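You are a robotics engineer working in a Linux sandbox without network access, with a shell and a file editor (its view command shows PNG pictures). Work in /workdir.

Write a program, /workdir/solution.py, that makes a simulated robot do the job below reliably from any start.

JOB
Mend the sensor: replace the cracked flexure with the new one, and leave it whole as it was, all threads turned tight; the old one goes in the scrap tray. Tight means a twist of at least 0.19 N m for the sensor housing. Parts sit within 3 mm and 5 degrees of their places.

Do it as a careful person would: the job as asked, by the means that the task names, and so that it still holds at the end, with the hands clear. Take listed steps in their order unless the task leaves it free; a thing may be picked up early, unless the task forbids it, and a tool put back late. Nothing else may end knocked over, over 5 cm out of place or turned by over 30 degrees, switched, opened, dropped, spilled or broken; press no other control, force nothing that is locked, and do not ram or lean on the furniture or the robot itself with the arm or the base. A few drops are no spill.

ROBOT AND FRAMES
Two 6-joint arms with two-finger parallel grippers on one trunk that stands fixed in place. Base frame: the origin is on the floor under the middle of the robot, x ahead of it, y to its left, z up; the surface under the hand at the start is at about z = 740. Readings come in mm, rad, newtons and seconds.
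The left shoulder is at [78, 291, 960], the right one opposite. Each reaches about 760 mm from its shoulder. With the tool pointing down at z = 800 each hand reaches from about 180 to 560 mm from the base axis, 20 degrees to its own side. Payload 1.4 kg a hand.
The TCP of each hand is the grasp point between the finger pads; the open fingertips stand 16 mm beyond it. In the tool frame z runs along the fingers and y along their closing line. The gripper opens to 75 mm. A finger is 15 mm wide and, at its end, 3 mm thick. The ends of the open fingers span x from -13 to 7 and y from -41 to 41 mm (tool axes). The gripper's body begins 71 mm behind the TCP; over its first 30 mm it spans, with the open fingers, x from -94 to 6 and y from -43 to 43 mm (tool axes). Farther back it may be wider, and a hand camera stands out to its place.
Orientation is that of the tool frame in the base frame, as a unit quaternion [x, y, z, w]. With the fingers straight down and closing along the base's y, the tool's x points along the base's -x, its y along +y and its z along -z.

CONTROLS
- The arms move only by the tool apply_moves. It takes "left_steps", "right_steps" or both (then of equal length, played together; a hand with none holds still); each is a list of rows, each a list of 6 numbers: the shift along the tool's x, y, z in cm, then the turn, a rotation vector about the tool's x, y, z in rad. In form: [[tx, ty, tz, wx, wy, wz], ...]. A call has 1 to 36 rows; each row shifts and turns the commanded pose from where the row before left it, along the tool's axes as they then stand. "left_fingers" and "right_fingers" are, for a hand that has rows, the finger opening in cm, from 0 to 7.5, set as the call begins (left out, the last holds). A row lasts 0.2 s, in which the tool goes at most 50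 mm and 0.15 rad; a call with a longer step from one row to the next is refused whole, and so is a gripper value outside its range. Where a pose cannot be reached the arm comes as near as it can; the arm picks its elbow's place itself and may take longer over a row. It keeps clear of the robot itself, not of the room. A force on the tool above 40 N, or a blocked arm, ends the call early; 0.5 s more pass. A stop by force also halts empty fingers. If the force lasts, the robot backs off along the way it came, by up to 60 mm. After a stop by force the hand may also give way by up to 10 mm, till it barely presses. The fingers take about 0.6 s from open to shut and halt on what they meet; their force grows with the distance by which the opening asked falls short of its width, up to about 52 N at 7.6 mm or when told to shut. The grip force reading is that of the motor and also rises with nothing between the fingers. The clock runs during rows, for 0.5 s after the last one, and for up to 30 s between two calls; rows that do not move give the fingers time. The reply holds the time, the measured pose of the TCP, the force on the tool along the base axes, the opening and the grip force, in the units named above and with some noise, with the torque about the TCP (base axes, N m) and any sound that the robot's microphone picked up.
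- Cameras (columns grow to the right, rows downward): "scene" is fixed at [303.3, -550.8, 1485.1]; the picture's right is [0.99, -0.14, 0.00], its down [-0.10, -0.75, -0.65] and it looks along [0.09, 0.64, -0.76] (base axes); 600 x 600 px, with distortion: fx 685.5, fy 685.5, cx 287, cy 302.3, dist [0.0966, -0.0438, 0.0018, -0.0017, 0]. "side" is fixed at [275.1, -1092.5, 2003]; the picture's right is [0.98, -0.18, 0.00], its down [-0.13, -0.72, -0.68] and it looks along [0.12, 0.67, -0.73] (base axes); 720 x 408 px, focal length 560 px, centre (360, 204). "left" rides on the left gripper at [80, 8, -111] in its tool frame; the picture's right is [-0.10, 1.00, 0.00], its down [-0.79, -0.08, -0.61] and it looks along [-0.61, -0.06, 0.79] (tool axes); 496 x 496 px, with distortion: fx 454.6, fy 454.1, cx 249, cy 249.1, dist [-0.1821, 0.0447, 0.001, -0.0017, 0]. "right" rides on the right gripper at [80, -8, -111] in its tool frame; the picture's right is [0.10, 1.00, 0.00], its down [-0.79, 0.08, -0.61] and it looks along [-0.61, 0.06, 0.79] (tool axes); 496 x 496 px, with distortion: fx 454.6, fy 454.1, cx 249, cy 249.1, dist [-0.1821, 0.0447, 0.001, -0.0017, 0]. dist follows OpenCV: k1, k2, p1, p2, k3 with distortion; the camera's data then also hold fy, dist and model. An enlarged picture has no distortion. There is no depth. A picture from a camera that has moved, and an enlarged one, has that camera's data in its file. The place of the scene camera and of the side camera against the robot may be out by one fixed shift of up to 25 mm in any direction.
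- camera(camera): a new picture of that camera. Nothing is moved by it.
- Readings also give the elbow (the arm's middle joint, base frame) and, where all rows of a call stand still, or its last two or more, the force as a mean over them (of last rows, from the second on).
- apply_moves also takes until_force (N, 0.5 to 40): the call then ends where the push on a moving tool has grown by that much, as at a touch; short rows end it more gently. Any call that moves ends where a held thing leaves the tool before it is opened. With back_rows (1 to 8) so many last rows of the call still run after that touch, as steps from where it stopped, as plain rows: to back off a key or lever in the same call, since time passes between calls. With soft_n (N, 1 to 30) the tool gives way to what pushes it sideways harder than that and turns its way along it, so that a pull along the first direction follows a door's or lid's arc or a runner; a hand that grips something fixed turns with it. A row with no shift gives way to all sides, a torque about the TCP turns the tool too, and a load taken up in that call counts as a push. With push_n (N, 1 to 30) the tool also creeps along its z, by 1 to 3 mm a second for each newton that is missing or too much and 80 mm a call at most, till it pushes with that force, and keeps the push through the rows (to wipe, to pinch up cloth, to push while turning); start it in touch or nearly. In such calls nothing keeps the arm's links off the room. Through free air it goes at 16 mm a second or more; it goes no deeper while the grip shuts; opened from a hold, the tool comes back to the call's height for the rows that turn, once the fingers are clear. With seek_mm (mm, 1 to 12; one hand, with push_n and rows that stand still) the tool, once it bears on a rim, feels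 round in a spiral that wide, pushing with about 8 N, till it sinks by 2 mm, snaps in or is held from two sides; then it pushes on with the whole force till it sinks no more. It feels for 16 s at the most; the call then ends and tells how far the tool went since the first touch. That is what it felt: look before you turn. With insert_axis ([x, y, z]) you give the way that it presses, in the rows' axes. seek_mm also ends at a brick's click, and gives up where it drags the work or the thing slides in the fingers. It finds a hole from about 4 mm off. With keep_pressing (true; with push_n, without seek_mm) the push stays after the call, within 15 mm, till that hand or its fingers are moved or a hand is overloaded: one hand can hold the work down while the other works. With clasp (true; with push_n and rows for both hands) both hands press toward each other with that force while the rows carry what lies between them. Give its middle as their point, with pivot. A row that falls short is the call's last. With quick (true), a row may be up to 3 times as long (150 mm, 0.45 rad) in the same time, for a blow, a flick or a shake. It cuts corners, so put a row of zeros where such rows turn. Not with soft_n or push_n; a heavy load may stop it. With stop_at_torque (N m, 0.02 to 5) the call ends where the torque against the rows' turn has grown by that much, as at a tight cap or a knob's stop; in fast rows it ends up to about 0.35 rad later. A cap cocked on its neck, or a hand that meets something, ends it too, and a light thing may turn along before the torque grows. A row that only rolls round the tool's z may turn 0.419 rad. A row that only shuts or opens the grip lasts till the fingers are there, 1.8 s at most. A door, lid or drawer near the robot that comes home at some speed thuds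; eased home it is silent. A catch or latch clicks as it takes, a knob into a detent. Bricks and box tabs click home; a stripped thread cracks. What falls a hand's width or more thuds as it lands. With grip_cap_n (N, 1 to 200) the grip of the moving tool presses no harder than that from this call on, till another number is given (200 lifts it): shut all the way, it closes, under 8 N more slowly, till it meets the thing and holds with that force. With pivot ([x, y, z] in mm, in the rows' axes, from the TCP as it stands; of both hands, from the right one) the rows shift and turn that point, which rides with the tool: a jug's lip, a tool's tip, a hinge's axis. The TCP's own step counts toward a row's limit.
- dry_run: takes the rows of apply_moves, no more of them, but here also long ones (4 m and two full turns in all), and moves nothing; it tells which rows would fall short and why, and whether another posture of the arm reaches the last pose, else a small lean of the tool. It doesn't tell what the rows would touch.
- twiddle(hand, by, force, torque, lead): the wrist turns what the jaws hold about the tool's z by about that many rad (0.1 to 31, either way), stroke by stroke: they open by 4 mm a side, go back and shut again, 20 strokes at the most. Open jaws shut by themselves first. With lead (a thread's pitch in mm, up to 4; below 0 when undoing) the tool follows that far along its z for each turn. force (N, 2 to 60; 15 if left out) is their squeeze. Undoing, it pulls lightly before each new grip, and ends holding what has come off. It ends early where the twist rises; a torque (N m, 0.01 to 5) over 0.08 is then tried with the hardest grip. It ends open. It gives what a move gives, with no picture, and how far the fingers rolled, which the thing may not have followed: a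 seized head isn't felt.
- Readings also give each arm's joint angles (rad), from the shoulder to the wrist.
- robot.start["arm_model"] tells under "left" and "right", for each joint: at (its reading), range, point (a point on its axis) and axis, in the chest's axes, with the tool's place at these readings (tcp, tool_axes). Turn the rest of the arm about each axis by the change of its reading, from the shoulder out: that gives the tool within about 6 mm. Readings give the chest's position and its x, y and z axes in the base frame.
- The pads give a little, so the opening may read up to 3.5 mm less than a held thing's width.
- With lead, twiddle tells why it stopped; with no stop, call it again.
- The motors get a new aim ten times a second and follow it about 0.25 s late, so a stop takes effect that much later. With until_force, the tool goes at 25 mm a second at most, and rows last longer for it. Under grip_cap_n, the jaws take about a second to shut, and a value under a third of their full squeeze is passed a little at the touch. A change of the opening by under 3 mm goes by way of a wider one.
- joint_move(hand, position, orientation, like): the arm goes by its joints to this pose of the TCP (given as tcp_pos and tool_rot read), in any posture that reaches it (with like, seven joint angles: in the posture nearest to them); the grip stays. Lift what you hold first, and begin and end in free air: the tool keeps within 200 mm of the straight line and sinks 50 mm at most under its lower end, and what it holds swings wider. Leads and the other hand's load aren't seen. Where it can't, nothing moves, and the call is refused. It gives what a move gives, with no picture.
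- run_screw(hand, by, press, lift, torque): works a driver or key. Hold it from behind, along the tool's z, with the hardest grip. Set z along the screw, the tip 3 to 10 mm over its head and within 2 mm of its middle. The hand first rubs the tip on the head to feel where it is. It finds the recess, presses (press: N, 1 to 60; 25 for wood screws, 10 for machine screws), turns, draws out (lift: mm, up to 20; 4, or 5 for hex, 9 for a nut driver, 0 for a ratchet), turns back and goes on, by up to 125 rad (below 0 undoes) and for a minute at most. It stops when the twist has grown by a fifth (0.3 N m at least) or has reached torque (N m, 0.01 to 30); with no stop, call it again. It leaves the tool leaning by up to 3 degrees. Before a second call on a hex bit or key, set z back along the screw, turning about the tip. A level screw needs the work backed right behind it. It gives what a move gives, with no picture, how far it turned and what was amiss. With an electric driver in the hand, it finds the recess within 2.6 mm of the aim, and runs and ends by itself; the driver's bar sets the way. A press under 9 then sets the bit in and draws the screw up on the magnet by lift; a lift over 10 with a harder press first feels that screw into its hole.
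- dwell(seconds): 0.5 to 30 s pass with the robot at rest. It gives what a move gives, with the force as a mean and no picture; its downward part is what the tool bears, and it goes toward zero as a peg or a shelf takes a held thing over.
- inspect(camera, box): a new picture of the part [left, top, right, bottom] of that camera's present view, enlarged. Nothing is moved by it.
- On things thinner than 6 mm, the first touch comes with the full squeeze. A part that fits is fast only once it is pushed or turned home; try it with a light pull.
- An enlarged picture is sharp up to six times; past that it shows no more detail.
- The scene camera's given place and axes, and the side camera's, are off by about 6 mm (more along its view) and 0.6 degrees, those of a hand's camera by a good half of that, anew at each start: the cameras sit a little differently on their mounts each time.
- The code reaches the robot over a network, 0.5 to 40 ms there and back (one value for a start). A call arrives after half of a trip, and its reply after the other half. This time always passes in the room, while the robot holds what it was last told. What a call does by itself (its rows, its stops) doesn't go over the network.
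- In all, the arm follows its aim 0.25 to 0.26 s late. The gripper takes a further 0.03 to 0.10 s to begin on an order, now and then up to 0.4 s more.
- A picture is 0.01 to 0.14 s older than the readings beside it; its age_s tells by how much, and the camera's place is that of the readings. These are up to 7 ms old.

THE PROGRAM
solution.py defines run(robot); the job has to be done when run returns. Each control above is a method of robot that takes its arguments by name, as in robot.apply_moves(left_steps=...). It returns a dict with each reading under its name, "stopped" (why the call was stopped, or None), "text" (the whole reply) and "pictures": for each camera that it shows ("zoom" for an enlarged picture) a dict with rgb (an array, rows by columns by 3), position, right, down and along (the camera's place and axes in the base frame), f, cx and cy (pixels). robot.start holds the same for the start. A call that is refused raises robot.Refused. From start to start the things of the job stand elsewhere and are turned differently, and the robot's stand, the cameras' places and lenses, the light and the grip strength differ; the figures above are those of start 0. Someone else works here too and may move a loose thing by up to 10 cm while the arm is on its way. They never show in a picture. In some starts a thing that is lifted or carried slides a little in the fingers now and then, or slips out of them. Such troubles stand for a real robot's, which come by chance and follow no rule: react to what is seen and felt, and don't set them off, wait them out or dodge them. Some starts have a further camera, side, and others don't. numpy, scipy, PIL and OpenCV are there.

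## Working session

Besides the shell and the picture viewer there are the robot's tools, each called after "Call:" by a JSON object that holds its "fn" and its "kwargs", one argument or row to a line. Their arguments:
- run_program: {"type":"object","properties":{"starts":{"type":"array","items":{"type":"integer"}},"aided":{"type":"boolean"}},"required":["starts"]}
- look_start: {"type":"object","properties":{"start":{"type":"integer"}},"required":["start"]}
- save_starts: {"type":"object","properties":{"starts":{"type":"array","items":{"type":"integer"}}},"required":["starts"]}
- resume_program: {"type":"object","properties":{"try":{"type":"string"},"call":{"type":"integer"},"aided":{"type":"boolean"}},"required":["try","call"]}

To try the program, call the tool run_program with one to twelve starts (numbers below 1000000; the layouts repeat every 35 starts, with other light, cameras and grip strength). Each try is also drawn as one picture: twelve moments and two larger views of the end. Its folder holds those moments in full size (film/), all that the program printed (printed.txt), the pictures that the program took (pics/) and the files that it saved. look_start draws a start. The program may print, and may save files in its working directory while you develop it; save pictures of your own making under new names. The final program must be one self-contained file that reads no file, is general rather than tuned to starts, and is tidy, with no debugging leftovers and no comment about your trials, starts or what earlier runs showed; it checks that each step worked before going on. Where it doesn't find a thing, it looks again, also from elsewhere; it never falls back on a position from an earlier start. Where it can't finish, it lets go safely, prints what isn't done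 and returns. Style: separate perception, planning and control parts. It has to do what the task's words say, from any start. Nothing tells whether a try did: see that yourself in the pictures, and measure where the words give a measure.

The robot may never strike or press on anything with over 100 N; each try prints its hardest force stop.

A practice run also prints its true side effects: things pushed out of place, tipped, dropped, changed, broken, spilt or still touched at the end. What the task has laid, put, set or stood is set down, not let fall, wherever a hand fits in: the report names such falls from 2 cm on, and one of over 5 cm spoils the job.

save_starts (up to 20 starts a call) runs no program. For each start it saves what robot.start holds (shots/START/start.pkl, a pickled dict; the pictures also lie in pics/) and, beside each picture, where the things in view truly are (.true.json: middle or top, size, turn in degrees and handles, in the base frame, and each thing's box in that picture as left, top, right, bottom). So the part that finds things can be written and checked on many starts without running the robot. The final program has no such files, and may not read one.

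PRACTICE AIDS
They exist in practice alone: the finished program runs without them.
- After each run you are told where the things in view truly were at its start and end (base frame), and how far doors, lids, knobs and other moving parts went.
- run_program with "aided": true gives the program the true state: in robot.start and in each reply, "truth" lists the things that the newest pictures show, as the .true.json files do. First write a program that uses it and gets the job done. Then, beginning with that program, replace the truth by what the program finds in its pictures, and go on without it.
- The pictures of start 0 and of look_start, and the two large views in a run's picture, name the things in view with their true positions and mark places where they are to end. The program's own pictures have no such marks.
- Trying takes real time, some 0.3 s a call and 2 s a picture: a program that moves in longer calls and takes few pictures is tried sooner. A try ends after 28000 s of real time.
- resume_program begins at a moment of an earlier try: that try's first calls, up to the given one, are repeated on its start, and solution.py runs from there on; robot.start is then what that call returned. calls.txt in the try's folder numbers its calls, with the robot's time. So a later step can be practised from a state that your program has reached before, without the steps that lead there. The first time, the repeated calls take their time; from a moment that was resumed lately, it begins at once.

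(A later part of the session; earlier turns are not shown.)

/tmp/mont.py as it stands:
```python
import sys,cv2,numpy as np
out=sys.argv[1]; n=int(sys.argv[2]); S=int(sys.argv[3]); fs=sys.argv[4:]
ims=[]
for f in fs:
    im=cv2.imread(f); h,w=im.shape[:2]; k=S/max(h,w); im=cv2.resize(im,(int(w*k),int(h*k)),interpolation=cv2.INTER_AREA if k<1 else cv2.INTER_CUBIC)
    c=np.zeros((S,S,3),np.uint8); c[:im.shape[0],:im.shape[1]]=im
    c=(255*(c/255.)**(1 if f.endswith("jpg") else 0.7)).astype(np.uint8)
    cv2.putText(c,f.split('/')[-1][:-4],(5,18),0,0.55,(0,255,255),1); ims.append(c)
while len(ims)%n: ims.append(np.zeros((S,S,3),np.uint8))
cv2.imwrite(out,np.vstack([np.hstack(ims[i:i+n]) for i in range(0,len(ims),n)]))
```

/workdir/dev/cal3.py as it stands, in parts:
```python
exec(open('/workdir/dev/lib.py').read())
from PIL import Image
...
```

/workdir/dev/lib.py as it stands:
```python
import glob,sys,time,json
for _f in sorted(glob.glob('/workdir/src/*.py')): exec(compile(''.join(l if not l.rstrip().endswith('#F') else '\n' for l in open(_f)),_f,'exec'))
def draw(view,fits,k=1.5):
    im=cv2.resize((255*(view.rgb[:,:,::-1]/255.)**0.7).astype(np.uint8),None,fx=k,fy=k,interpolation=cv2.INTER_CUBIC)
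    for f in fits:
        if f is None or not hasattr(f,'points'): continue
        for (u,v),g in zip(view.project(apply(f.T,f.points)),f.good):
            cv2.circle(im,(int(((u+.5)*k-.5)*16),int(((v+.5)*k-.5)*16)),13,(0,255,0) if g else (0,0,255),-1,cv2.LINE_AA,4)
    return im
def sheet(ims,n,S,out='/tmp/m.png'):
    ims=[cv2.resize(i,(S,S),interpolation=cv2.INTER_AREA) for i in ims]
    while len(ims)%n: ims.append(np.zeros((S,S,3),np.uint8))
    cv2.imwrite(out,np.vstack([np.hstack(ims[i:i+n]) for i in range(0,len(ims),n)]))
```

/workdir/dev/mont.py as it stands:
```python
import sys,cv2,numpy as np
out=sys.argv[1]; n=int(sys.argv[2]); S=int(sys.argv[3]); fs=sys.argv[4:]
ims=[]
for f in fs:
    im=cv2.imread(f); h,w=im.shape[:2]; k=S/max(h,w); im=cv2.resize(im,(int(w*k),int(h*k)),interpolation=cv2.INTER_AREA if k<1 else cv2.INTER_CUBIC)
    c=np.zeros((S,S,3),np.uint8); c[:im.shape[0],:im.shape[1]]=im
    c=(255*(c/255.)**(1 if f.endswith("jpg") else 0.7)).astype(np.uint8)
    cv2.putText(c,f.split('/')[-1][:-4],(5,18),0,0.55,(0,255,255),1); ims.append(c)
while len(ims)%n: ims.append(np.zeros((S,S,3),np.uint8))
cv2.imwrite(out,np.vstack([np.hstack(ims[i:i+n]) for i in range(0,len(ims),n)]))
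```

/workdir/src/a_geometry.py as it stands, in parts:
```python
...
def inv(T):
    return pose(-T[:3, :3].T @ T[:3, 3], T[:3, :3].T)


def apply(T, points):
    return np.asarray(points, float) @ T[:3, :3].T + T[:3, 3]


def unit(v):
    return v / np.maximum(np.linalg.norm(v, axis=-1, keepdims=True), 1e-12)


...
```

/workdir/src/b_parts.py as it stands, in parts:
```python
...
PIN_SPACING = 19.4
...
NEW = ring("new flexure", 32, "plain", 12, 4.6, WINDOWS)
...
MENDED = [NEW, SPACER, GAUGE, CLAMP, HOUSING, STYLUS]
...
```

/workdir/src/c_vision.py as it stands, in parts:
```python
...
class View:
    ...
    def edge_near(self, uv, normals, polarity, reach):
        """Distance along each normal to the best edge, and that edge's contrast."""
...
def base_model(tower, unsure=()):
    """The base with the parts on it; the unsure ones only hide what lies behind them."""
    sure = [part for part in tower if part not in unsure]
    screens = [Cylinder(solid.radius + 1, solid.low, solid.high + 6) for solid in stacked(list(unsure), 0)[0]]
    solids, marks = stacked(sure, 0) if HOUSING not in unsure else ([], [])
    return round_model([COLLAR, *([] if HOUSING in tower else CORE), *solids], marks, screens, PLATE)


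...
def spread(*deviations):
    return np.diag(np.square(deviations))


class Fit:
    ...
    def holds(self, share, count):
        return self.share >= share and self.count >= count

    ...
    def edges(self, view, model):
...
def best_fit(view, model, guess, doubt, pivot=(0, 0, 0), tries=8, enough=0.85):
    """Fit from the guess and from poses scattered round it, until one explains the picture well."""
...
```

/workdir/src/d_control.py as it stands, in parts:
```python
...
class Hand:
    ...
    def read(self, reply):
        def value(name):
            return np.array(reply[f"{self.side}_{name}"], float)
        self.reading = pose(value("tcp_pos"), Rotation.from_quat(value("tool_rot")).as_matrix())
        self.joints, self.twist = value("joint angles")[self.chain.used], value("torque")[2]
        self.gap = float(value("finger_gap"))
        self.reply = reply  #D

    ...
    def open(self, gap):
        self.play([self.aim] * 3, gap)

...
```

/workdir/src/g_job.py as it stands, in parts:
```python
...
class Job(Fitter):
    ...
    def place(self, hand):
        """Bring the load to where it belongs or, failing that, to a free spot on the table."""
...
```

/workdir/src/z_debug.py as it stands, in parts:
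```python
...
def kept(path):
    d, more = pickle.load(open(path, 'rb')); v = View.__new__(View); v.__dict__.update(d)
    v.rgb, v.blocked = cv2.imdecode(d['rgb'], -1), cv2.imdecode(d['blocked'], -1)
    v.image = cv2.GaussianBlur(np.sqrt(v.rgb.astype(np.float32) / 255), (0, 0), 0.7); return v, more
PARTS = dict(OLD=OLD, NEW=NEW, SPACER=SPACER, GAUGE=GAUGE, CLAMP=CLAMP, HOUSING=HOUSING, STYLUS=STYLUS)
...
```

```bash
cd /workdir; d=runs/018_start0; grep -v -E "learn|mount|clue|  base" $d/log.txt | cut -c1-260
```

```text
[0 0s 0] find base left ((0.859122401847575), 372, ([387.08,  43.86, 736.69]))
[0 0s 2] find base right ((0.7643835616438356), 279, ([368.57,  15.35, 719.09]))
[0 0s 6] === STEP ['cracked flexure', 'brass spacer', 'gauge board', 'pressure ring', 'housing', 'stylus'] [('new flexure', None)] [None, None]
[2 9s 14] viewpoint right [377.82  29.61 765.  ] 0.45 [307.33 -14.45 880.91]
[5 12s 20] viewpoint right [377.82  29.61 765.  ] 0.30 [390.95 -33.96 892.  ]
[8 17s 28] viewpoint right [377.82  29.61 765.  ] 0.30 [312.93  31.26 891.99]
[11 23s 35] viewpoint right [ 321.55 -209.79  744.92] 0.45 [ 299.46 -228.52  823.88]
[14 28s 43]   observe new flexure 0.71 179 [-0.31 -0.73 -2.21  0.95  0.85  0.1 ] TRUTH [312.0, -195.0, 746.0] yaw 34.0 tilt 0 mine [ 321.3 -210.5  748.7] yaw -55 lean 0.7
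[14 28s 43] viewpoint right [376.49 218.48 740.  ] 2.05 [356.56 120.99 842.2 ]
[17 34s 50]   site tray 0.96 134 [ 1.61  7.16  2.38  0.64 -0.26 -0.16]
[17 34s 50] viewpoint right [ 344.   -139.45  740.  ] 0.45 [ 281.7  -157.73  867.  ]
[20 38s 56]   board 0.88 [ 344.   -139.45  740.  ] socket 0.87 218 [ 343.93 -138.84  740.47]
[20 38s 56] === STEP ['cracked flexure', 'brass spacer', 'gauge board', 'pressure ring', 'housing', 'stylus'] [('new flexure', ([ 321.2, -210.5,  742.7]))] [None, None]
[20 38s 56] grasp stylus 0.85 right
[28 48s 70] at grasp [ 0.09  0.88 -0.73  0.42  0.32 -0.04]
[30 53s 79] === STEP ['cracked flexure', 'brass spacer', 'gauge board', 'pressure ring', 'housing'] [('new flexure', ([ 321.2, -210.5,  742.7]))] [None, 'stylus']
[30 53s 79] site stylus 0.00 ('spares', ([ 389.07, -136.96,  746.23]), (0.0))
[33 57s 86]   hold stylus 0.96 110 [-0.66  0.25 -0.26 -0.18 -0.56  0.03]
[33 57s 86]   site spares 0.83 137 [-0.27 -0.21  0.22  0.19 -0.27  0.13]
[35 59s 89]   hold stylus 0.96 109 [ 0.12  0.    0.09 -0.    0.16 -0.01]
[35 59s 89]   site spares 0.79 127 [ 0.12 -0.44 -0.25  0.21 -0.3  -0.04]
[37 60s 93] over site TRUTH [380.0, -125.0, 827.0] yaw -90.0 tilt 1 mine [ 389.2 -137.7  827.9] yaw 3 lean 0.2 [ 0.69 -0.    1.41  0.12  0.14  0.15]
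[38 64s 98] lowered -0.46 [ 0.17 -0.13 -0.46 -0.01  0.14  0.12]
[41 67s 102]   observe stylus 0.76 79 [-0.53  0.02  0.63  0.03 -0.36  0.01] TRUTH [379.0, -126.0, 791.0] yaw -90.0 tilt 0 mine [ 387.9 -137.9  792.7] yaw 3 lean 0.2
[41 67s 102] === STEP ['cracked flexure', 'brass spacer', 'gauge board', 'pressure ring', 'housing'] [('new flexure', ([ 321.2, -210.5,  742.7])), ('stylus', ([ 388. , -137.9,  746.8]))] [None, None]
[41 67s 102] arc 132.37 right 0.20 -0.90 2.50
[57 89s 130] at grasp [ 0.78  1.24  0.52  0.19 -0.13  0.15]
[60 97s 146] stroke 3.39 -0.05 TRUTH [375.0, 40.0, 794.0] yaw 103.0 tilt 0
[66 113s 172] stroke 6.80 -0.05 TRUTH [375.0, 40.0, 795.0] yaw -63.0 tilt 0
[72 130s 195] stroke 10.19 -0.10 TRUTH [375.0, 40.0, 795.0] yaw 130.0 tilt 0
[77 145s 220] stroke 13.59 -0.10 TRUTH [375.0, 40.0, 796.0] yaw -36.0 tilt 0
[82 161s 241] stroke 16.99 -0.05 TRUTH [375.0, 40.0, 797.0] yaw 157.0 tilt 0
[88 178s 276] stroke 20.40 -0.02 TRUTH [376.0, 41.0, 802.0] yaw -9.0 tilt 1
[89 179s 279] pull 9.81
[90 182s 283] === STEP ['cracked flexure', 'brass spacer', 'gauge board', 'pressure ring'] [('new flexure', ([ 321.2, -210.5,  742.7])), ('stylus', ([ 388. , -137.9,  746.8]))] [None, 'housing']
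[90 182s 283] site housing 100.00 None
[90 182s 284] site housing 2.07 ('table', ([262.82,  39.61, 740.  ]), (0.0))
[93 186s 290]   hold housing 0.93 128 [ 0.1   0.05 -0.53 -0.12 -0.82  0.02]
[95 189s 295] lowered 1.92 [-0.07 -0.44  1.92 -0.06  0.1  -0.21]
[98 192s 299]   observe housing 0.78 150 [ 1.87 -0.34  0.1   0.57 -0.03 -0.02] TRUTH [261.0, 53.0, 769.0] yaw -9.0 tilt 0 mine [264.6  38.5 771.2] yaw -0 lean 0.5
[98 192s 299] === STEP ['cracked flexure', 'brass spacer', 'gauge board', 'pressure ring'] [('new flexure', ([ 321.2, -210.5,  742.7])), ('stylus', ([ 388. , -137.9,  746.8])), ('housing', ([264.5,  38.8, 742. ]))] [None, None]
[98 192s 300] grasp brass spacer + gauge board + pressure ring 3.43 right
[108 205s 317] at grasp [-0.28 -0.79  1.06  0.04 -0.11 -0.16]
[110 210s 328] === STEP ['cracked flexure'] [('new flexure', ([ 321.2, -210.5,  742.7])), ('stylus', ([ 388. , -137.9,  746.8])), ('housing', ([264.5,  38.8, 742. ]))] [None, 'brass spacer + gauge board + pressure ring']
[110 210s 328] site brass spacer + gauge board + pressure ring 100.00 None
[110 210s 328] site brass spacer + gauge board + pressure ring 2.57 ('table', ([492.82, -50.39, 740.  ]), (0.0))
[113 213s 339]   hold brass spacer + gauge board + pressure ring 0.76 149 [ 0.08 -0.11 -1.71  0.06 -0.22 -0.69]
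[116 218s 349] lowered 2.28 [ 1.07 -0.95  2.28 -0.11  0.29  0.31]
[119 221s 356]   observe brass spacer + gauge board + pressure ring 0.66 186 [ 0.26  0.49  0.73  0.45 -0.22 -1.73] TRUTH [487.0, -42.0, 745.0] yaw -93.0 tilt 0 mine [494.  -50.9 748. ] yaw -1 lean 0.3
[119 221s 356] === STEP ['cracked flexure'] [('new flexure', ([ 321.2, -210.5,  742.7])), ('stylus', ([ 388. , -137.9,  746.8])), ('housing', ([264.5,  38.8, 742. ])), ('brass spacer + gauge board + pressure ring', ([494. , -50.9, 743. ]))] [None, None]
[119 221s 357] grasp cracked flexure 2.86 left
[121 226s 361] viewpoint left [377.82  29.61 765.  ] 0.45 [337.16  95.91 880.39]
[124 229s 365] viewpoint left [377.82  29.61 765.  ] 0.15 [338.16  22.98 898.22]
[127 233s 371] viewpoint left [377.82  29.61 765.  ] 0.15 [380.37  69.73 898.2 ]
[138 249s 390] at grasp [ 0.1   0.52 -0.46 -0.05  0.13  0.07]
[140 254s 398] === STEP [] [('new flexure', ([ 321.2, -210.5,  742.7])), ('stylus', ([ 388. , -137.9,  746.8])), ('housing', ([264.5,  38.8, 742. ])), ('brass spacer + gauge board + pressure ring', ([494. , -50.9, 743. ]))] ['cracked flexure', None]
[140 254s 398] site cracked flexure 0.10 ('tray', ([375.1 , 219.64, 746.38]), (5.410520681182422))
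[143 258s 405]   hold cracked flexure 0.94 201 [ 0.48 -0.11 -0.02  0.1  -0.72 -0.38]
[143 258s 405]   site tray 1.00 81 [ 3.    0.44 -3.91  0.25 -0.15 -0.35]
[145 263s 413] lowered 0.36 [ 0.32 -1.53  0.36 -0.1  -0.1   0.12]
[148 266s 419]   observe cracked flexure 0.81 204 [-2.    5.82  0.77  0.82 -0.51  0.46] TRUTH [381.0, 233.0, 750.0] yaw -73.0 tilt 0 mine [376.4 224.3 749.6] yaw 20 lean 0.9
[148 266s 419] === STEP [] [('new flexure', ([ 321.2, -210.5,  742.7])), ('stylus', ([ 388. , -137.9,  746.8])), ('housing', ([264.5,  38.8, 742. ])), ('brass spacer + gauge board + pressure ring', ([494. , -50.9, 743. ])), ('cracked flexure', ([376.5, 224.3, 
[148 266s 419] grasp new flexure 2.80 right
[153 273s 428]   observe new flexure 0.73 184 [ 1.95 -0.22 -0.49  0.9  -0.12  1.24] TRUTH [312.0, -195.0, 746.0] yaw 34.0 tilt 0 mine [ 323.2 -210.9  748.2] yaw -53 lean 1.3
[155 276s 432]   observe new flexure 0.69 173 [ 0.12 -0.16 -0.42 -0.23 -0.09  0.17] TRUTH [312.0, -195.0, 746.0] yaw 34.0 tilt 0 mine [ 323.4 -211.   747.8] yaw -53 lean 1.0
[157 278s 436]   observe new flexure 0.82 206 [-0.17  0.35 -0.51 -0.29 -0.32 -0.86] TRUTH [312.0, -195.0, 746.0] yaw 34.0 tilt 0 mine [ 323.2 -210.6  747.3] yaw -54 lean 0.7
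[158 280s 438] at grasp [-0.27  0.8  -0.22  0.55  0.21  0.1 ]
[160 284s 443] === STEP [] [('stylus', ([ 388. , -137.9,  746.8])), ('housing', ([264.5,  38.8, 742. ])), ('brass spacer + gauge board + pressure ring', ([494. , -50.9, 743. ])), ('cracked flexure', ([376.5, 224.3, 743.6]))] [None, 'new flexure']
[160 284s 443] site new flexure 0.98 ('base', ([377.82,  29.61, 772.  ]), 3.141592653589793)
[163 289s 453]   hold new flexure 0.78 171 [ 0.74 -0.01  0.48  0.01  0.12  0.81]
[165 290s 457]   hold new flexure 0.79 172 [ 0.16  0.03 -0.26 -0.01 -0.    0.13]
[168 293s 463] over site TRUTH [374.0, 40.0, 822.0] yaw -89.0 tilt 1 mine [378.   29.1 823. ] yaw -178 lean 0.1 [ 0.15 -0.46 -3.   -0.14  0.04  0.07]
[169 298s 470] lowered 0.37 [ 0.28 -0.39  0.37  0.22  0.02  0.05]
[172 301s 475]   observe new flexure 0.80 201 [-1.    0.95  1.15 -1.14 -0.02  0.49] TRUTH [375.0, 40.0, 778.0] yaw -89.0 tilt 0 mine [377.1  30.3 779.5] yaw -177 lean 0.9
[172 301s 475] seated new flexure [  -0.72    0.64    1.52   -0.     -1.44 -179.47]
[172 301s 475] === STEP ['new flexure'] [('stylus', ([ 388. , -137.9,  746.8])), ('housing', ([264.5,  38.8, 742. ])), ('brass spacer + gauge board + pressure ring', ([494. , -50.9, 743. ])), ('cracked flexure', ([376.5, 224.3, 743.6]))] [None, None]
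[172 301s 475] grasp brass spacer + gauge board + pressure ring 0.15 right
[175 306s 481]   observe brass spacer + gauge board + pressure ring 0.62 175 [-0.92  0.77  0.3  -0.1   0.09  1.88] TRUTH [487.0, -42.0, 745.0] yaw -93.0 tilt 0 mine [493.1 -50.1 748.3] yaw 0 lean 0.3
[177 309s 486]   observe brass spacer + gauge board + pressure ring 0.58 162 [ 0.2   0.51 -0.79  0.73 -0.31  0.27] TRUTH [487.0, -42.0, 745.0] yaw -93.0 tilt 0 mine [493.3 -49.7 747.5] yaw 1 lean 1.0
[177 309s 486] !!! TROUBLE the brass spacer + gauge board + pressure ring is not where it was
[177 309s 486] === STEP ['new flexure'] [('stylus', ([ 388. , -137.9,  746.8])), ('housing', ([264.5,  38.8, 742. ])), ('brass spacer + gauge board + pressure ring', None), ('cracked flexure', ([376.5, 224.3, 743.6]))] [None, None]
[177 309s 486] viewpoint right [493.12 -50.11 740.  ] 0.45 [390.83 -81.11 923.03]
[180 313s 492] viewpoint right [494.57 -47.15 740.29] 0.45 [466.87 -55.65 819.25]
[183 316s 497]   observe brass spacer + gauge board + pressure ring 0.62 177 [-2.78 -3.36  1.98 -1.4   0.45 -2.11] TRUTH [487.0, -42.0, 745.0] yaw -93.0 tilt 0 mine [491.8 -50.5 747.3] yaw 1 lean 0.0
[183 316s 497] === STEP ['new flexure'] [('stylus', ([ 388. , -137.9,  746.8])), ('housing', ([264.5,  38.8, 742. ])), ('brass spacer + gauge board + pressure ring', ([491.8, -50.5, 742.3])), ('cracked flexure', ([376.5, 224.3, 743.6]))] [None, None]
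[183 316s 498] grasp brass spacer + gauge board + pressure ring 0.15 right
[186 321s 504]   observe brass spacer + gauge board + pressure ring 0.64 181 [ 1.49  0.11  1.19  0.33  0.05 -0.31] TRUTH [487.0, -42.0, 745.0] yaw -93.0 tilt 0 mine [493.3 -50.4 748.5] yaw 1 lean 0.3
[188 324s 508]   observe brass spacer + gauge board + pressure ring 0.67 189 [-0.39  1.   -1.    0.19 -0.15  0.07] TRUTH [487.0, -42.0, 745.0] yaw -93.0 tilt 0 mine [492.9 -49.5 747.5] yaw 1 lean 0.5
[190 327s 513]   observe brass spacer + gauge board + pressure ring 0.76 211 [-0.98  0.36 -0.06 -0.14  0.28 -1.98] TRUTH [487.0, -42.0, 745.0] yaw -93.0 tilt 0 mine [491.9 -49.1 747.4] yaw -1 lean 0.4
[193 330s 516] at grasp [-0.01  0.48  0.8   0.04 -0.11 -0.17]
[195 334s 528] === STEP ['new flexure'] [('stylus', ([ 388. , -137.9,  746.8])), ('housing', ([264.5,  38.8, 742. ])), ('cracked flexure', ([376.5, 224.3, 743.6]))] [None, 'brass spacer + gauge board + pressure ring']
[195 334s 528] site brass spacer + gauge board + pressure ring 0.02 ('base', ([377.82,  29.61, 784.  ]), 0)
[198 338s 540]   hold brass spacer + gauge board + pressure ring 0.70 144 [ 0.28 -0.04 -0.35  0.1  -0.13 -0.16]
[200 340s 546]   hold brass spacer + gauge board + pressure ring 0.70 145 [ 0.05 -0.06 -0.04  0.12  0.03  0.1 ]
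[202 342s 552] over site TRUTH [376.0, 41.0, 828.0] yaw -89.0 tilt 0 mine [377.4  29.3 830.3] yaw 2 lean 0.2 [-0.48 -0.31  5.27  0.07 -0.2   0.06]
[204 347s 564] lowered 2.33 [-1.9  -0.55  2.33 -0.35  0.23 -0.03]
[207 350s 570]   observe brass spacer + gauge board + pressure ring 0.71 200 [ 1.39 -0.07  0.7   0.84  0.22 -0.68] TRUTH [375.0, 40.0, 789.0] yaw -89.0 tilt 0 mine [377.3  28.8 792. ] yaw 2 lean 0.7
[207 350s 570] seated brass spacer + gauge board + pressure ring [-0.6  -0.76  3.02  0.48  0.45 -0.7 ]
[207 350s 570] !!! TROUBLE the brass spacer + gauge board + pressure ring does not sit right
[207 350s 570] === STEP ['new flexure'] [('stylus', ([ 388. , -137.9,  746.8])), ('housing', ([264.5,  38.8, 742. ])), ('cracked flexure', ([376.5, 224.3, 743.6])), ('brass spacer + gauge board + pressure ring', ([377.2,  28.8, 787. ]))] [None, None]
[207 350s 570] grasp brass spacer + gauge board + pressure ring 0.15 right
[210 353s 575]   observe brass spacer + gauge board + pressure ring 0.65 182 [-0.04  0.39 -0.49 -0.47 -0.06  1.86] TRUTH [375.0, 40.0, 789.0] yaw -89.0 tilt 0 mine [377.2  29.2 791.5] yaw 3 lean 0.4
[212 356s 579]   observe brass spacer + gauge board + pressure ring 0.74 209 [-0.05  0.05  0.06  0.02 -0.21 -2.32] TRUTH [375.0, 40.0, 789.0] yaw -89.0 tilt 0 mine [377.2  29.3 791.6] yaw 1 lean 0.2
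[214 358s 582]   observe brass spacer + gauge board + pressure ring 0.77 215 [-0.48  0.27 -0.21 -0.12  0.09 -0.23] TRUTH [375.0, 40.0, 789.0] yaw -89.0 tilt 0 mine [376.7  29.6 791.4] yaw 1 lean 0.3
[217 361s 586] at grasp [-0.19  0.19 -1.64 -0.08 -0.04 -0.23]
[219 366s 618] === STEP ['new flexure'] [('stylus', ([ 388. , -137.9,  746.8])), ('housing', ([264.5,  38.8, 742. ])), ('cracked flexure', ([376.5, 224.3, 743.6]))] [None, 'brass spacer + gauge board + pressure ring']
[219 366s 618] site brass spacer + gauge board + pressure ring 0.01 ('base', ([377.82,  29.61, 784.  ]), 0)
[222 368s 632]   hold brass spacer + gauge board + pressure ring 0.74 148 [ 0.25  0.09 -0.65  0.08 -0.04 -0.06]
[224 370s 644]   hold brass spacer + gauge board + pressure ring 0.79 154 [ 0.1   0.02 -0.12 -0.27  0.12 -1.12]
[229 374s 666] over site TRUTH [377.0, 41.0, 822.0] yaw -89.0 tilt 0 mine [378.2  29.3 823.6] yaw 2 lean 0.1 [ 0.38 -0.32 -1.41 -0.03  0.05  0.02]
[232 380s 698] lowered 2.54 [-1.68 -0.7   2.54 -0.28  0.46 -0.12]
[235 383s 703]   observe brass spacer + gauge board + pressure ring 0.70 196 [-0.17  0.4   0.9  -0.1  -0.63  7.69] TRUTH [375.0, 40.0, 789.0] yaw -89.0 tilt 0 mine [375.8  29.2 792.4] yaw 10 lean 0.5
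[235 383s 703] seated brass spacer + gauge board + pressure ring [-2.   -0.4   3.43 -0.41 -0.19  7.57]
[235 383s 703] !!! TROUBLE the brass spacer + gauge board + pressure ring does not sit right
[237 387s 707] END
```

View /workdir/runs/018_start0/film.png

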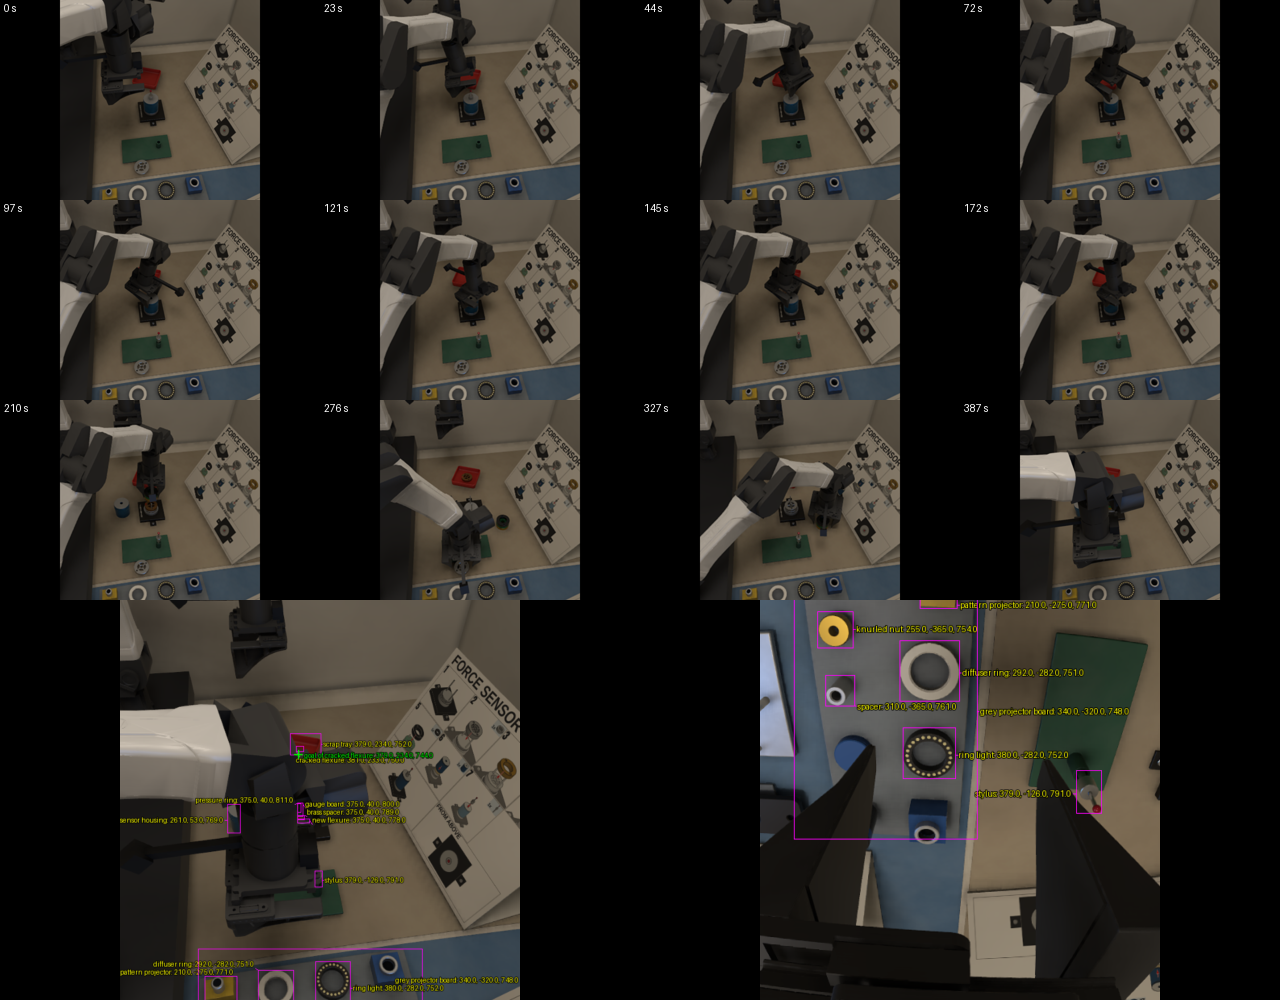

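```bash
cd /workdir && d=runs/018_start0; ls $d/dbg | grep -E "^0(113|119|143|148|172|175|177|198|200|207|235)" | tr '\n' ' '; python dev/mont.py /tmp/m.png 3 600 $d/dbg/0113*held* $d/dbg/0119*observe* $d/dbg/0177*observe* $d/dbg/0207*observe* $d/dbg/0207*base* $d/dbg/0172*observe* $d/dbg/0143*tray* $d/dbg/0148*observe* $d/dbg/0200*held*; grep -E "^\[(14[0-9]|19[5-9]|20[0-7]|22[0-9]|23[0-5]) " $d/trace.txt | cut -c1-260
```

```text
0113_045_held.jpg 0113_046_base.jpg 0119_047_base.jpg 0119_048_observe.jpg 0143_055_held.jpg 0143_056_nobase.jpg 0143_057_tray.jpg 0148_058_nobase.jpg 0148_059_observe.jpg 0172_070_base.jpg 0172_071_observe.jpg 0175_072_base.jpg 0175_073_observe.jpg 0177_074_base.jpg 0177_075_observe.jpg 0198_087_held.jpg 0198_088_base.jpg 0200_089_held.jpg 0200_090_base.jpg 0207_091_base.jpg 0207_092_observe.jpg 0235_103_base.jpg 0235_104_observe.jpg [140 254s] l n=14 l_force=15 p=[374.   30.5 848.8] lag=[-1.4 -2.3 -0.7 -0.4  0.7  0.5] yaw=2 F=[0.1, -1.3, -3.1] T=[-0.02, 0.01, -0.01] gap=49.3  
[142 258s] l n=16  p=[366.4 216.9 816.6] lag=[-2.4 -0.5  0.8  0.1  0.6  0.5] yaw=20 F=[3.4, -0.6, -2.1] T=[0.06, 0.02, 0.06] gap=49.3  
[144 260s] l n=4  p=[374.4 219.2 796.2] lag=[-3.9 -0.6  1.8 -0.   0.2  1.1] yaw=19 F=[-2.0, -0.5, 0.3] T=[0.05, 0.0, 0.04] gap=49.3  
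[145 263s] l n=17 l_force=8 p=[376.2 217.9 761.7] lag=[-2.2 -2.  12.4  0.   0.4  0.6] yaw=19 F=[0.1, 1.2, -1.0] T=[0.07, -0.04, 0.0] gap=49.3 stopped in row 15 (left hand): the force on the tool changed by as much as was asked; the commanded pose now l 
[146 265s] l n=3 fingers=6.6 p=[376.5 217.4 761.6] lag=[-1.8 -2.6 -0.2 -0.1  0.3  0.5] yaw=19 F=[-0.2, 0.7, 1.0] T=[-0.02, 0.02, 0.0] gap=66.6  
[147 266s] l n=4  p=[370.4 214.1 804. ] lag=[-0.5 -1.3 -1.7 -0.3  0.2  0.3] yaw=19 F=[3.3, -0.4, -1.0] T=[0.06, -0.03, 0.0] gap=66.6  
[195 334s] r n=5 l_force=15 p=[489.3 -51.5 777.2] lag=[-0.4 -0.4 -6.6  0.1  0.2  0.6] yaw=69 F=[3.8, 1.7, -3.2] T=[0.0, -0.04, 0.04] gap=49.3  
[197 338s] r n=16  p=[375.8  25.9 869.8] lag=[-0.3  1.5  1.8 -0.   0.4 -0.1] yaw=72 F=[5.2, 5.7, -0.9] T=[0.0, 0.06, 0.04] gap=49.3  
[199 340s] r n=4  p=[378.3  28.3 854.5] lag=[0.5 1.5 4.3 0.1 0.3 0.1] yaw=72 F=[0.6, -0.7, -0.7] T=[-0.03, 0.05, 0.01] gap=49.3  
[201 342s] r n=4  p=[377.   28.1 847.4] lag=[0.  1.2 5.2 0.2 0.1 0.1] yaw=72 F=[0.7, -0.7, -0.5] T=[-0.03, 0.07, 0.05] gap=49.3  
[203 343s] r n=16 l_force=8 p=[376.4  27.4 843.4] lag=[-0.9  0.3 44.4  0.1  0.1  0.1] yaw=72 F=[3.5, 3.9, -1.4] T=[-0.02, -0.01, 0.01] gap=49.3 stopped in row 2 (right hand): the force on the tool changed by as much as was asked; the commanded pose now l 
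[204 347s] r n=16 l_force=8 p=[375.5  27.8 808.4] lag=[-1.8  0.7  9.5 -0.2  0.4  0.1] yaw=72 F=[0.3, 0.9, 0.8] T=[0.04, 0.06, 0.0] gap=49.3 stopped in row 16 (right hand): the force on the tool changed by as much as was asked; the commanded pose now  
[205 348s] r n=3 fingers=6.6 p=[375.4  27.6 808.2] lag=[-1.8  0.6 -0.2 -0.2  0.4  0.1] yaw=72 F=[0.8, 1.7, 1.0] T=[0.02, 0.02, -0.04] gap=65.3  
[206 350s] r n=5  p=[370.1  18.7 848.3] lag=[-2.9  0.9 -3.9 -0.1  0.3  0. ] yaw=72 F=[2.5, 2.1, -1.5] T=[0.02, -0.02, 0.0] gap=65.3  
[221 368s] r n=6  p=[371.   25.8 862.7] lag=[-2.9 -0.2 -2.7 -0.4  0.8 -0.4] yaw=42 F=[4.1, 4.6, -2.4] T=[-0.06, 0.03, -0.07] gap=49.6  
[223 370s] r n=4  p=[377.2  29.2 846.8] lag=[-2.7  0.3 -0.7 -0.2  0.6 -0.2] yaw=42 F=[0.1, 0.3, 0.4] T=[-0.03, 0.01, -0.05] gap=49.6  
[225 372s] r n=4  p=[376.   28.7 838.6] lag=[-3.7  0.2 -0.7 -0.4  0.4  0.5] yaw=42 F=[0.3, 1.0, -0.3] T=[-0.07, 0.06, 0.04] gap=49.6  
[226 372s] r n=2  p=[376.7  28.  838.4] lag=[-4.1 -0.5 -0.9 -0.6  0.4  0.4] yaw=41 F=[-2.5, -0.7, -1.5] T=[-0.07, 0.02, 0.03] gap=49.6  
[227 373s] r n=2  p=[377.8  28.3 838.2] lag=[-3.4 -1.  -1.1 -0.6  0.3  0.2] yaw=41 F=[-3.1, -3.4, -1.0] T=[-0.07, 0.02, 0.0] gap=49.6  
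[228 374s] r n=2  p=[377.4  28.5 838. ] lag=[-3.  -1.3 -1.4 -0.6  0.4  0.2] yaw=41 F=[-6.3, -5.0, -1.4] T=[-0.05, -0.02, -0.04] gap=49.6  
[230 376s] r n=16 l_force=8 p=[376.3  28.2 835.5] lag=[-3.5 -1.7 39.2 -0.7  0.8  0.2] yaw=41 F=[0.2, 0.4, -0.5] T=[-0.01, 0.04, 0.01] gap=49.6 stopped in row 4 (right hand): the force on the tool changed by as much as was asked; the commanded pose now l 
[231 379s] r n=15 l_force=8 p=[375.2  28.4 806. ] lag=[-4.8 -1.6  9.8 -0.8  1.   0.1] yaw=41 F=[-0.3, -1.3, 0.1] T=[-0.01, 0.03, -0.01] gap=49.6 stopped in row 14 (right hand): the force on the tool changed by as much as was asked; the commanded pose now  
[232 380s] r n=5 l_force=8 p=[375.4  28.1 805.9] lag=[-4.6 -1.9  9.7 -0.9  0.9  0.1] yaw=41 F=[2.3, 2.1, 0.7] T=[-0.04, -0.04, 0.01] gap=49.6 stopped in row 3 (right hand): the force on the tool changed by as much as was asked; the commanded pose now l 
[233 381s] r n=3 fingers=6.6 p=[375.2  28.2 805.8] lag=[-5.  -1.8 -0.1 -0.8  1.   0.1] yaw=41 F=[0.8, 1.7, 1.7] T=[0.0, 0.03, 0.01] gap=65.6  
[234 383s] r n=5  p=[368.   21.6 846.5] lag=[-3.6 -1.9 -3.3 -1.   0.8  0.4] yaw=41 F=[1.3, 0.1, -3.1] T=[0.03, -0.04, 0.04] gap=65.6  
```

View /tmp/m.png

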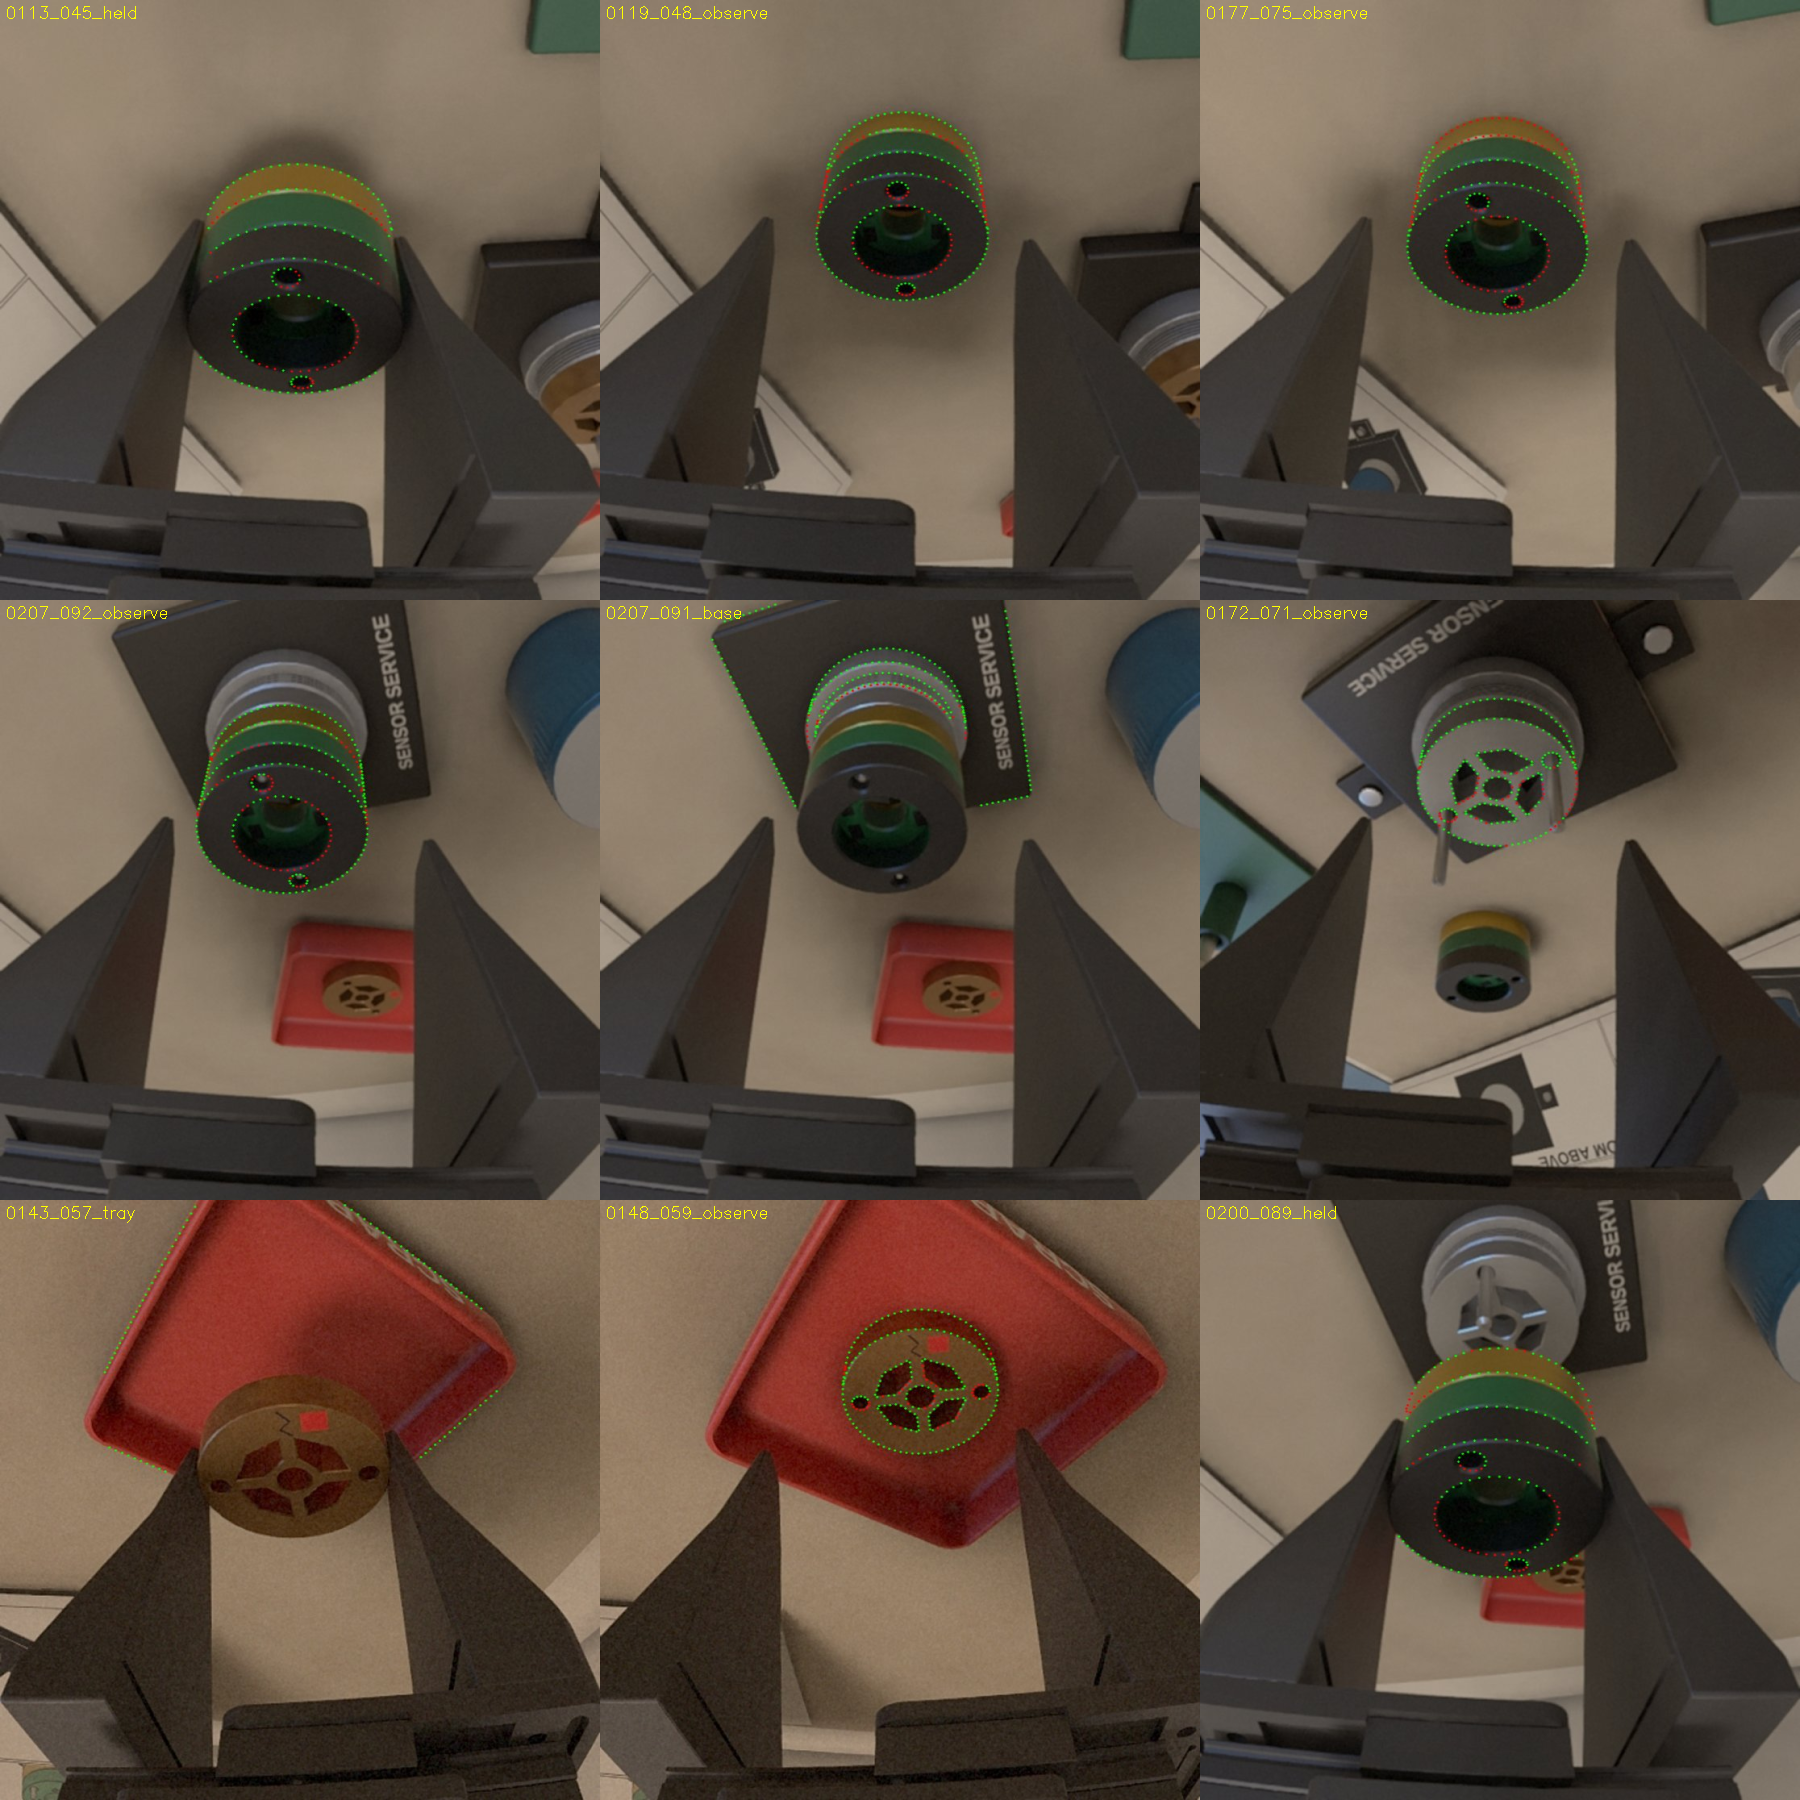

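```bash
cd /workdir && cat > dev/cal4.py <<'E'
exec(open('/workdir/dev/lib.py').read())
import collections
BY={p.name:p for p in PARTS.values()}
res=collections.defaultdict(list)
for p in sorted(sum([glob.glob(f'/workdir/runs/{r}*/views/*_sight.pkl') for r in sys.argv[1:]],[])):
    v,m=kept(p); n=int(p.split('/')[-1][:4])
    if m['load']: continue
    tower=[BY[k] for k in m['tower']]
    if '018_' in p:
        if 50<n<90: continue
        if n==172: tower=[NEW]
        if n>=207: tower=MENDED[:4]
    model=base_model(tower)
    fit=best_fit(v,model,m['base'],spread(4,4,4,.02,.02,.02),tries=0)
    if not fit.holds(.65,250): continue
    P,uv,N,pol=fit.edges(v,model)
    sh,c=v.edge_near(uv,N,pol,2.5)
    Q=apply(inv(v.place)@fit.T,P); mm=sh*Q[:,2]/v.focal[0]
    eye=apply(inv(fit.T),v.place[:3,3]); e=unit(eye[:2])
    for q,r,cc in zip(P,mm,c):
        if cc<0.01: continue
        rad=np.hypot(*q[:2]); side='near' if q[:2]@e>0.5*rad else 'far' if q[:2]@e<-0.5*rad else 'side'
        if rad>45: key=('plate' if max(abs(q[0]),abs(q[1]))<51 else 'tab', 'top' if q[2]>3 and (q[2]>9 or abs(q[1])>51) else 'bottom','')
        elif abs(np.hypot(q[0],abs(q[1])-PIN_SPACING)-2.8)<0.05: key=('hole',round(q[2]),'out' if abs(q[1])>PIN_SPACING+1 else 'in' if abs(q[1])<PIN_SPACING-1 else 'lat')
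        elif abs(np.hypot(q[0],abs(q[1])-PIN_SPACING)-2)<0.05: key=('pin',0,'')
        elif any(abs(rad-x)<0.01 for x in (24.95,29,25.3,9,2)): key=('wall',round(rad,2),'')
        elif 6<rad<16 and abs(q[2]-44)<.1: key=('window',44,'')
        elif q[2]>119: key=('ball',0,'')
        else: key=(f'r{rad:.1f}',round(q[2],1),side)
        res[key].append(r)
for k in sorted(res,key=str):
    r=np.array(res[k])
    if len(r)>25: print(k,len(r),np.percentile(r,[25,50,75]))
E
python dev/cal4.py 018
```

```text
('ball', 0, '') 120 [-0.27 -0.2  -0.08]
('hole', 44, 'in') 38 [-0.38 -0.27 -0.18]
('hole', 44, 'out') 32 [0.07 0.19 0.29]
('pin', 0, '') 236 [-0.18  0.04  0.31]
('plate', 'bottom', '') 181 [-0.06  0.    0.13]
('plate', 'top', '') 584 [-0.18 -0.05  0.01]
('r24.8', np.float64(32.2), 'near') 98 [-0.15 -0.08 -0.03]
('r24.8', np.float64(32.2), 'side') 45 [-0.06  0.02  0.32]
('r24.8', np.float64(43.8), 'far') 90 [0.14 0.22 0.34]
('r24.8', np.float64(43.8), 'near') 98 [-0.01  0.06  0.14]
('r24.8', np.float64(43.8), 'side') 92 [0.09 0.28 0.45]
('r25.2', np.float64(24.2), 'near') 87 [0.37 0.48 0.57]
('r25.2', np.float64(24.2), 'side') 42 [-0.56 -0.12  0.46]
('r25.2', np.float64(31.6), 'near') 89 [-0.65 -0.59 -0.51]
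('r25.2', np.float64(31.6), 'side') 50 [-0.44 -0.19  0.23]
('r28.9', np.float64(12.2), 'near') 215 [0.04 0.16 0.3 ]
('r28.9', np.float64(12.2), 'side') 97 [0.09 0.34 0.53]
('r28.9', np.float64(23.8), 'near') 231 [-0.34 -0.14  0.45]
('r28.9', np.float64(23.8), 'side') 141 [0.08 0.32 0.61]
('r28.9', np.float64(82.1), 'far') 88 [0.08 0.22 0.35]
('r28.9', np.float64(82.1), 'near') 126 [-0.04  0.    0.04]
('r28.9', np.float64(82.1), 'side') 119 [-0.16 -0.09  0.27]
('r8.8', np.float64(82.6), 'near') 31 [0.03 0.08 0.27]
('r8.8', np.float64(97.8), 'near') 43 [-0.    0.11  0.19]
('r8.8', np.float64(97.8), 'side') 33 [-0.31  0.08  0.26]
('tab', 'bottom', '') 105 [-0.16 -0.05  0.  ]
('tab', 'top', '') 219 [-0.26 -0.04  0.1 ]
('wall', np.float64(2.0), '') 101 [-0.1  -0.01  0.04]
('wall', np.float64(24.95), '') 48 [-0.06  0.1   0.27]
('wall', np.float64(29.0), '') 395 [0.17 0.45 0.56]
('wall', np.float64(9.0), '') 40 [-0.36 -0.06  0.05]
('window', 44, '') 346 [-0.21 -0.1   0.01]
```

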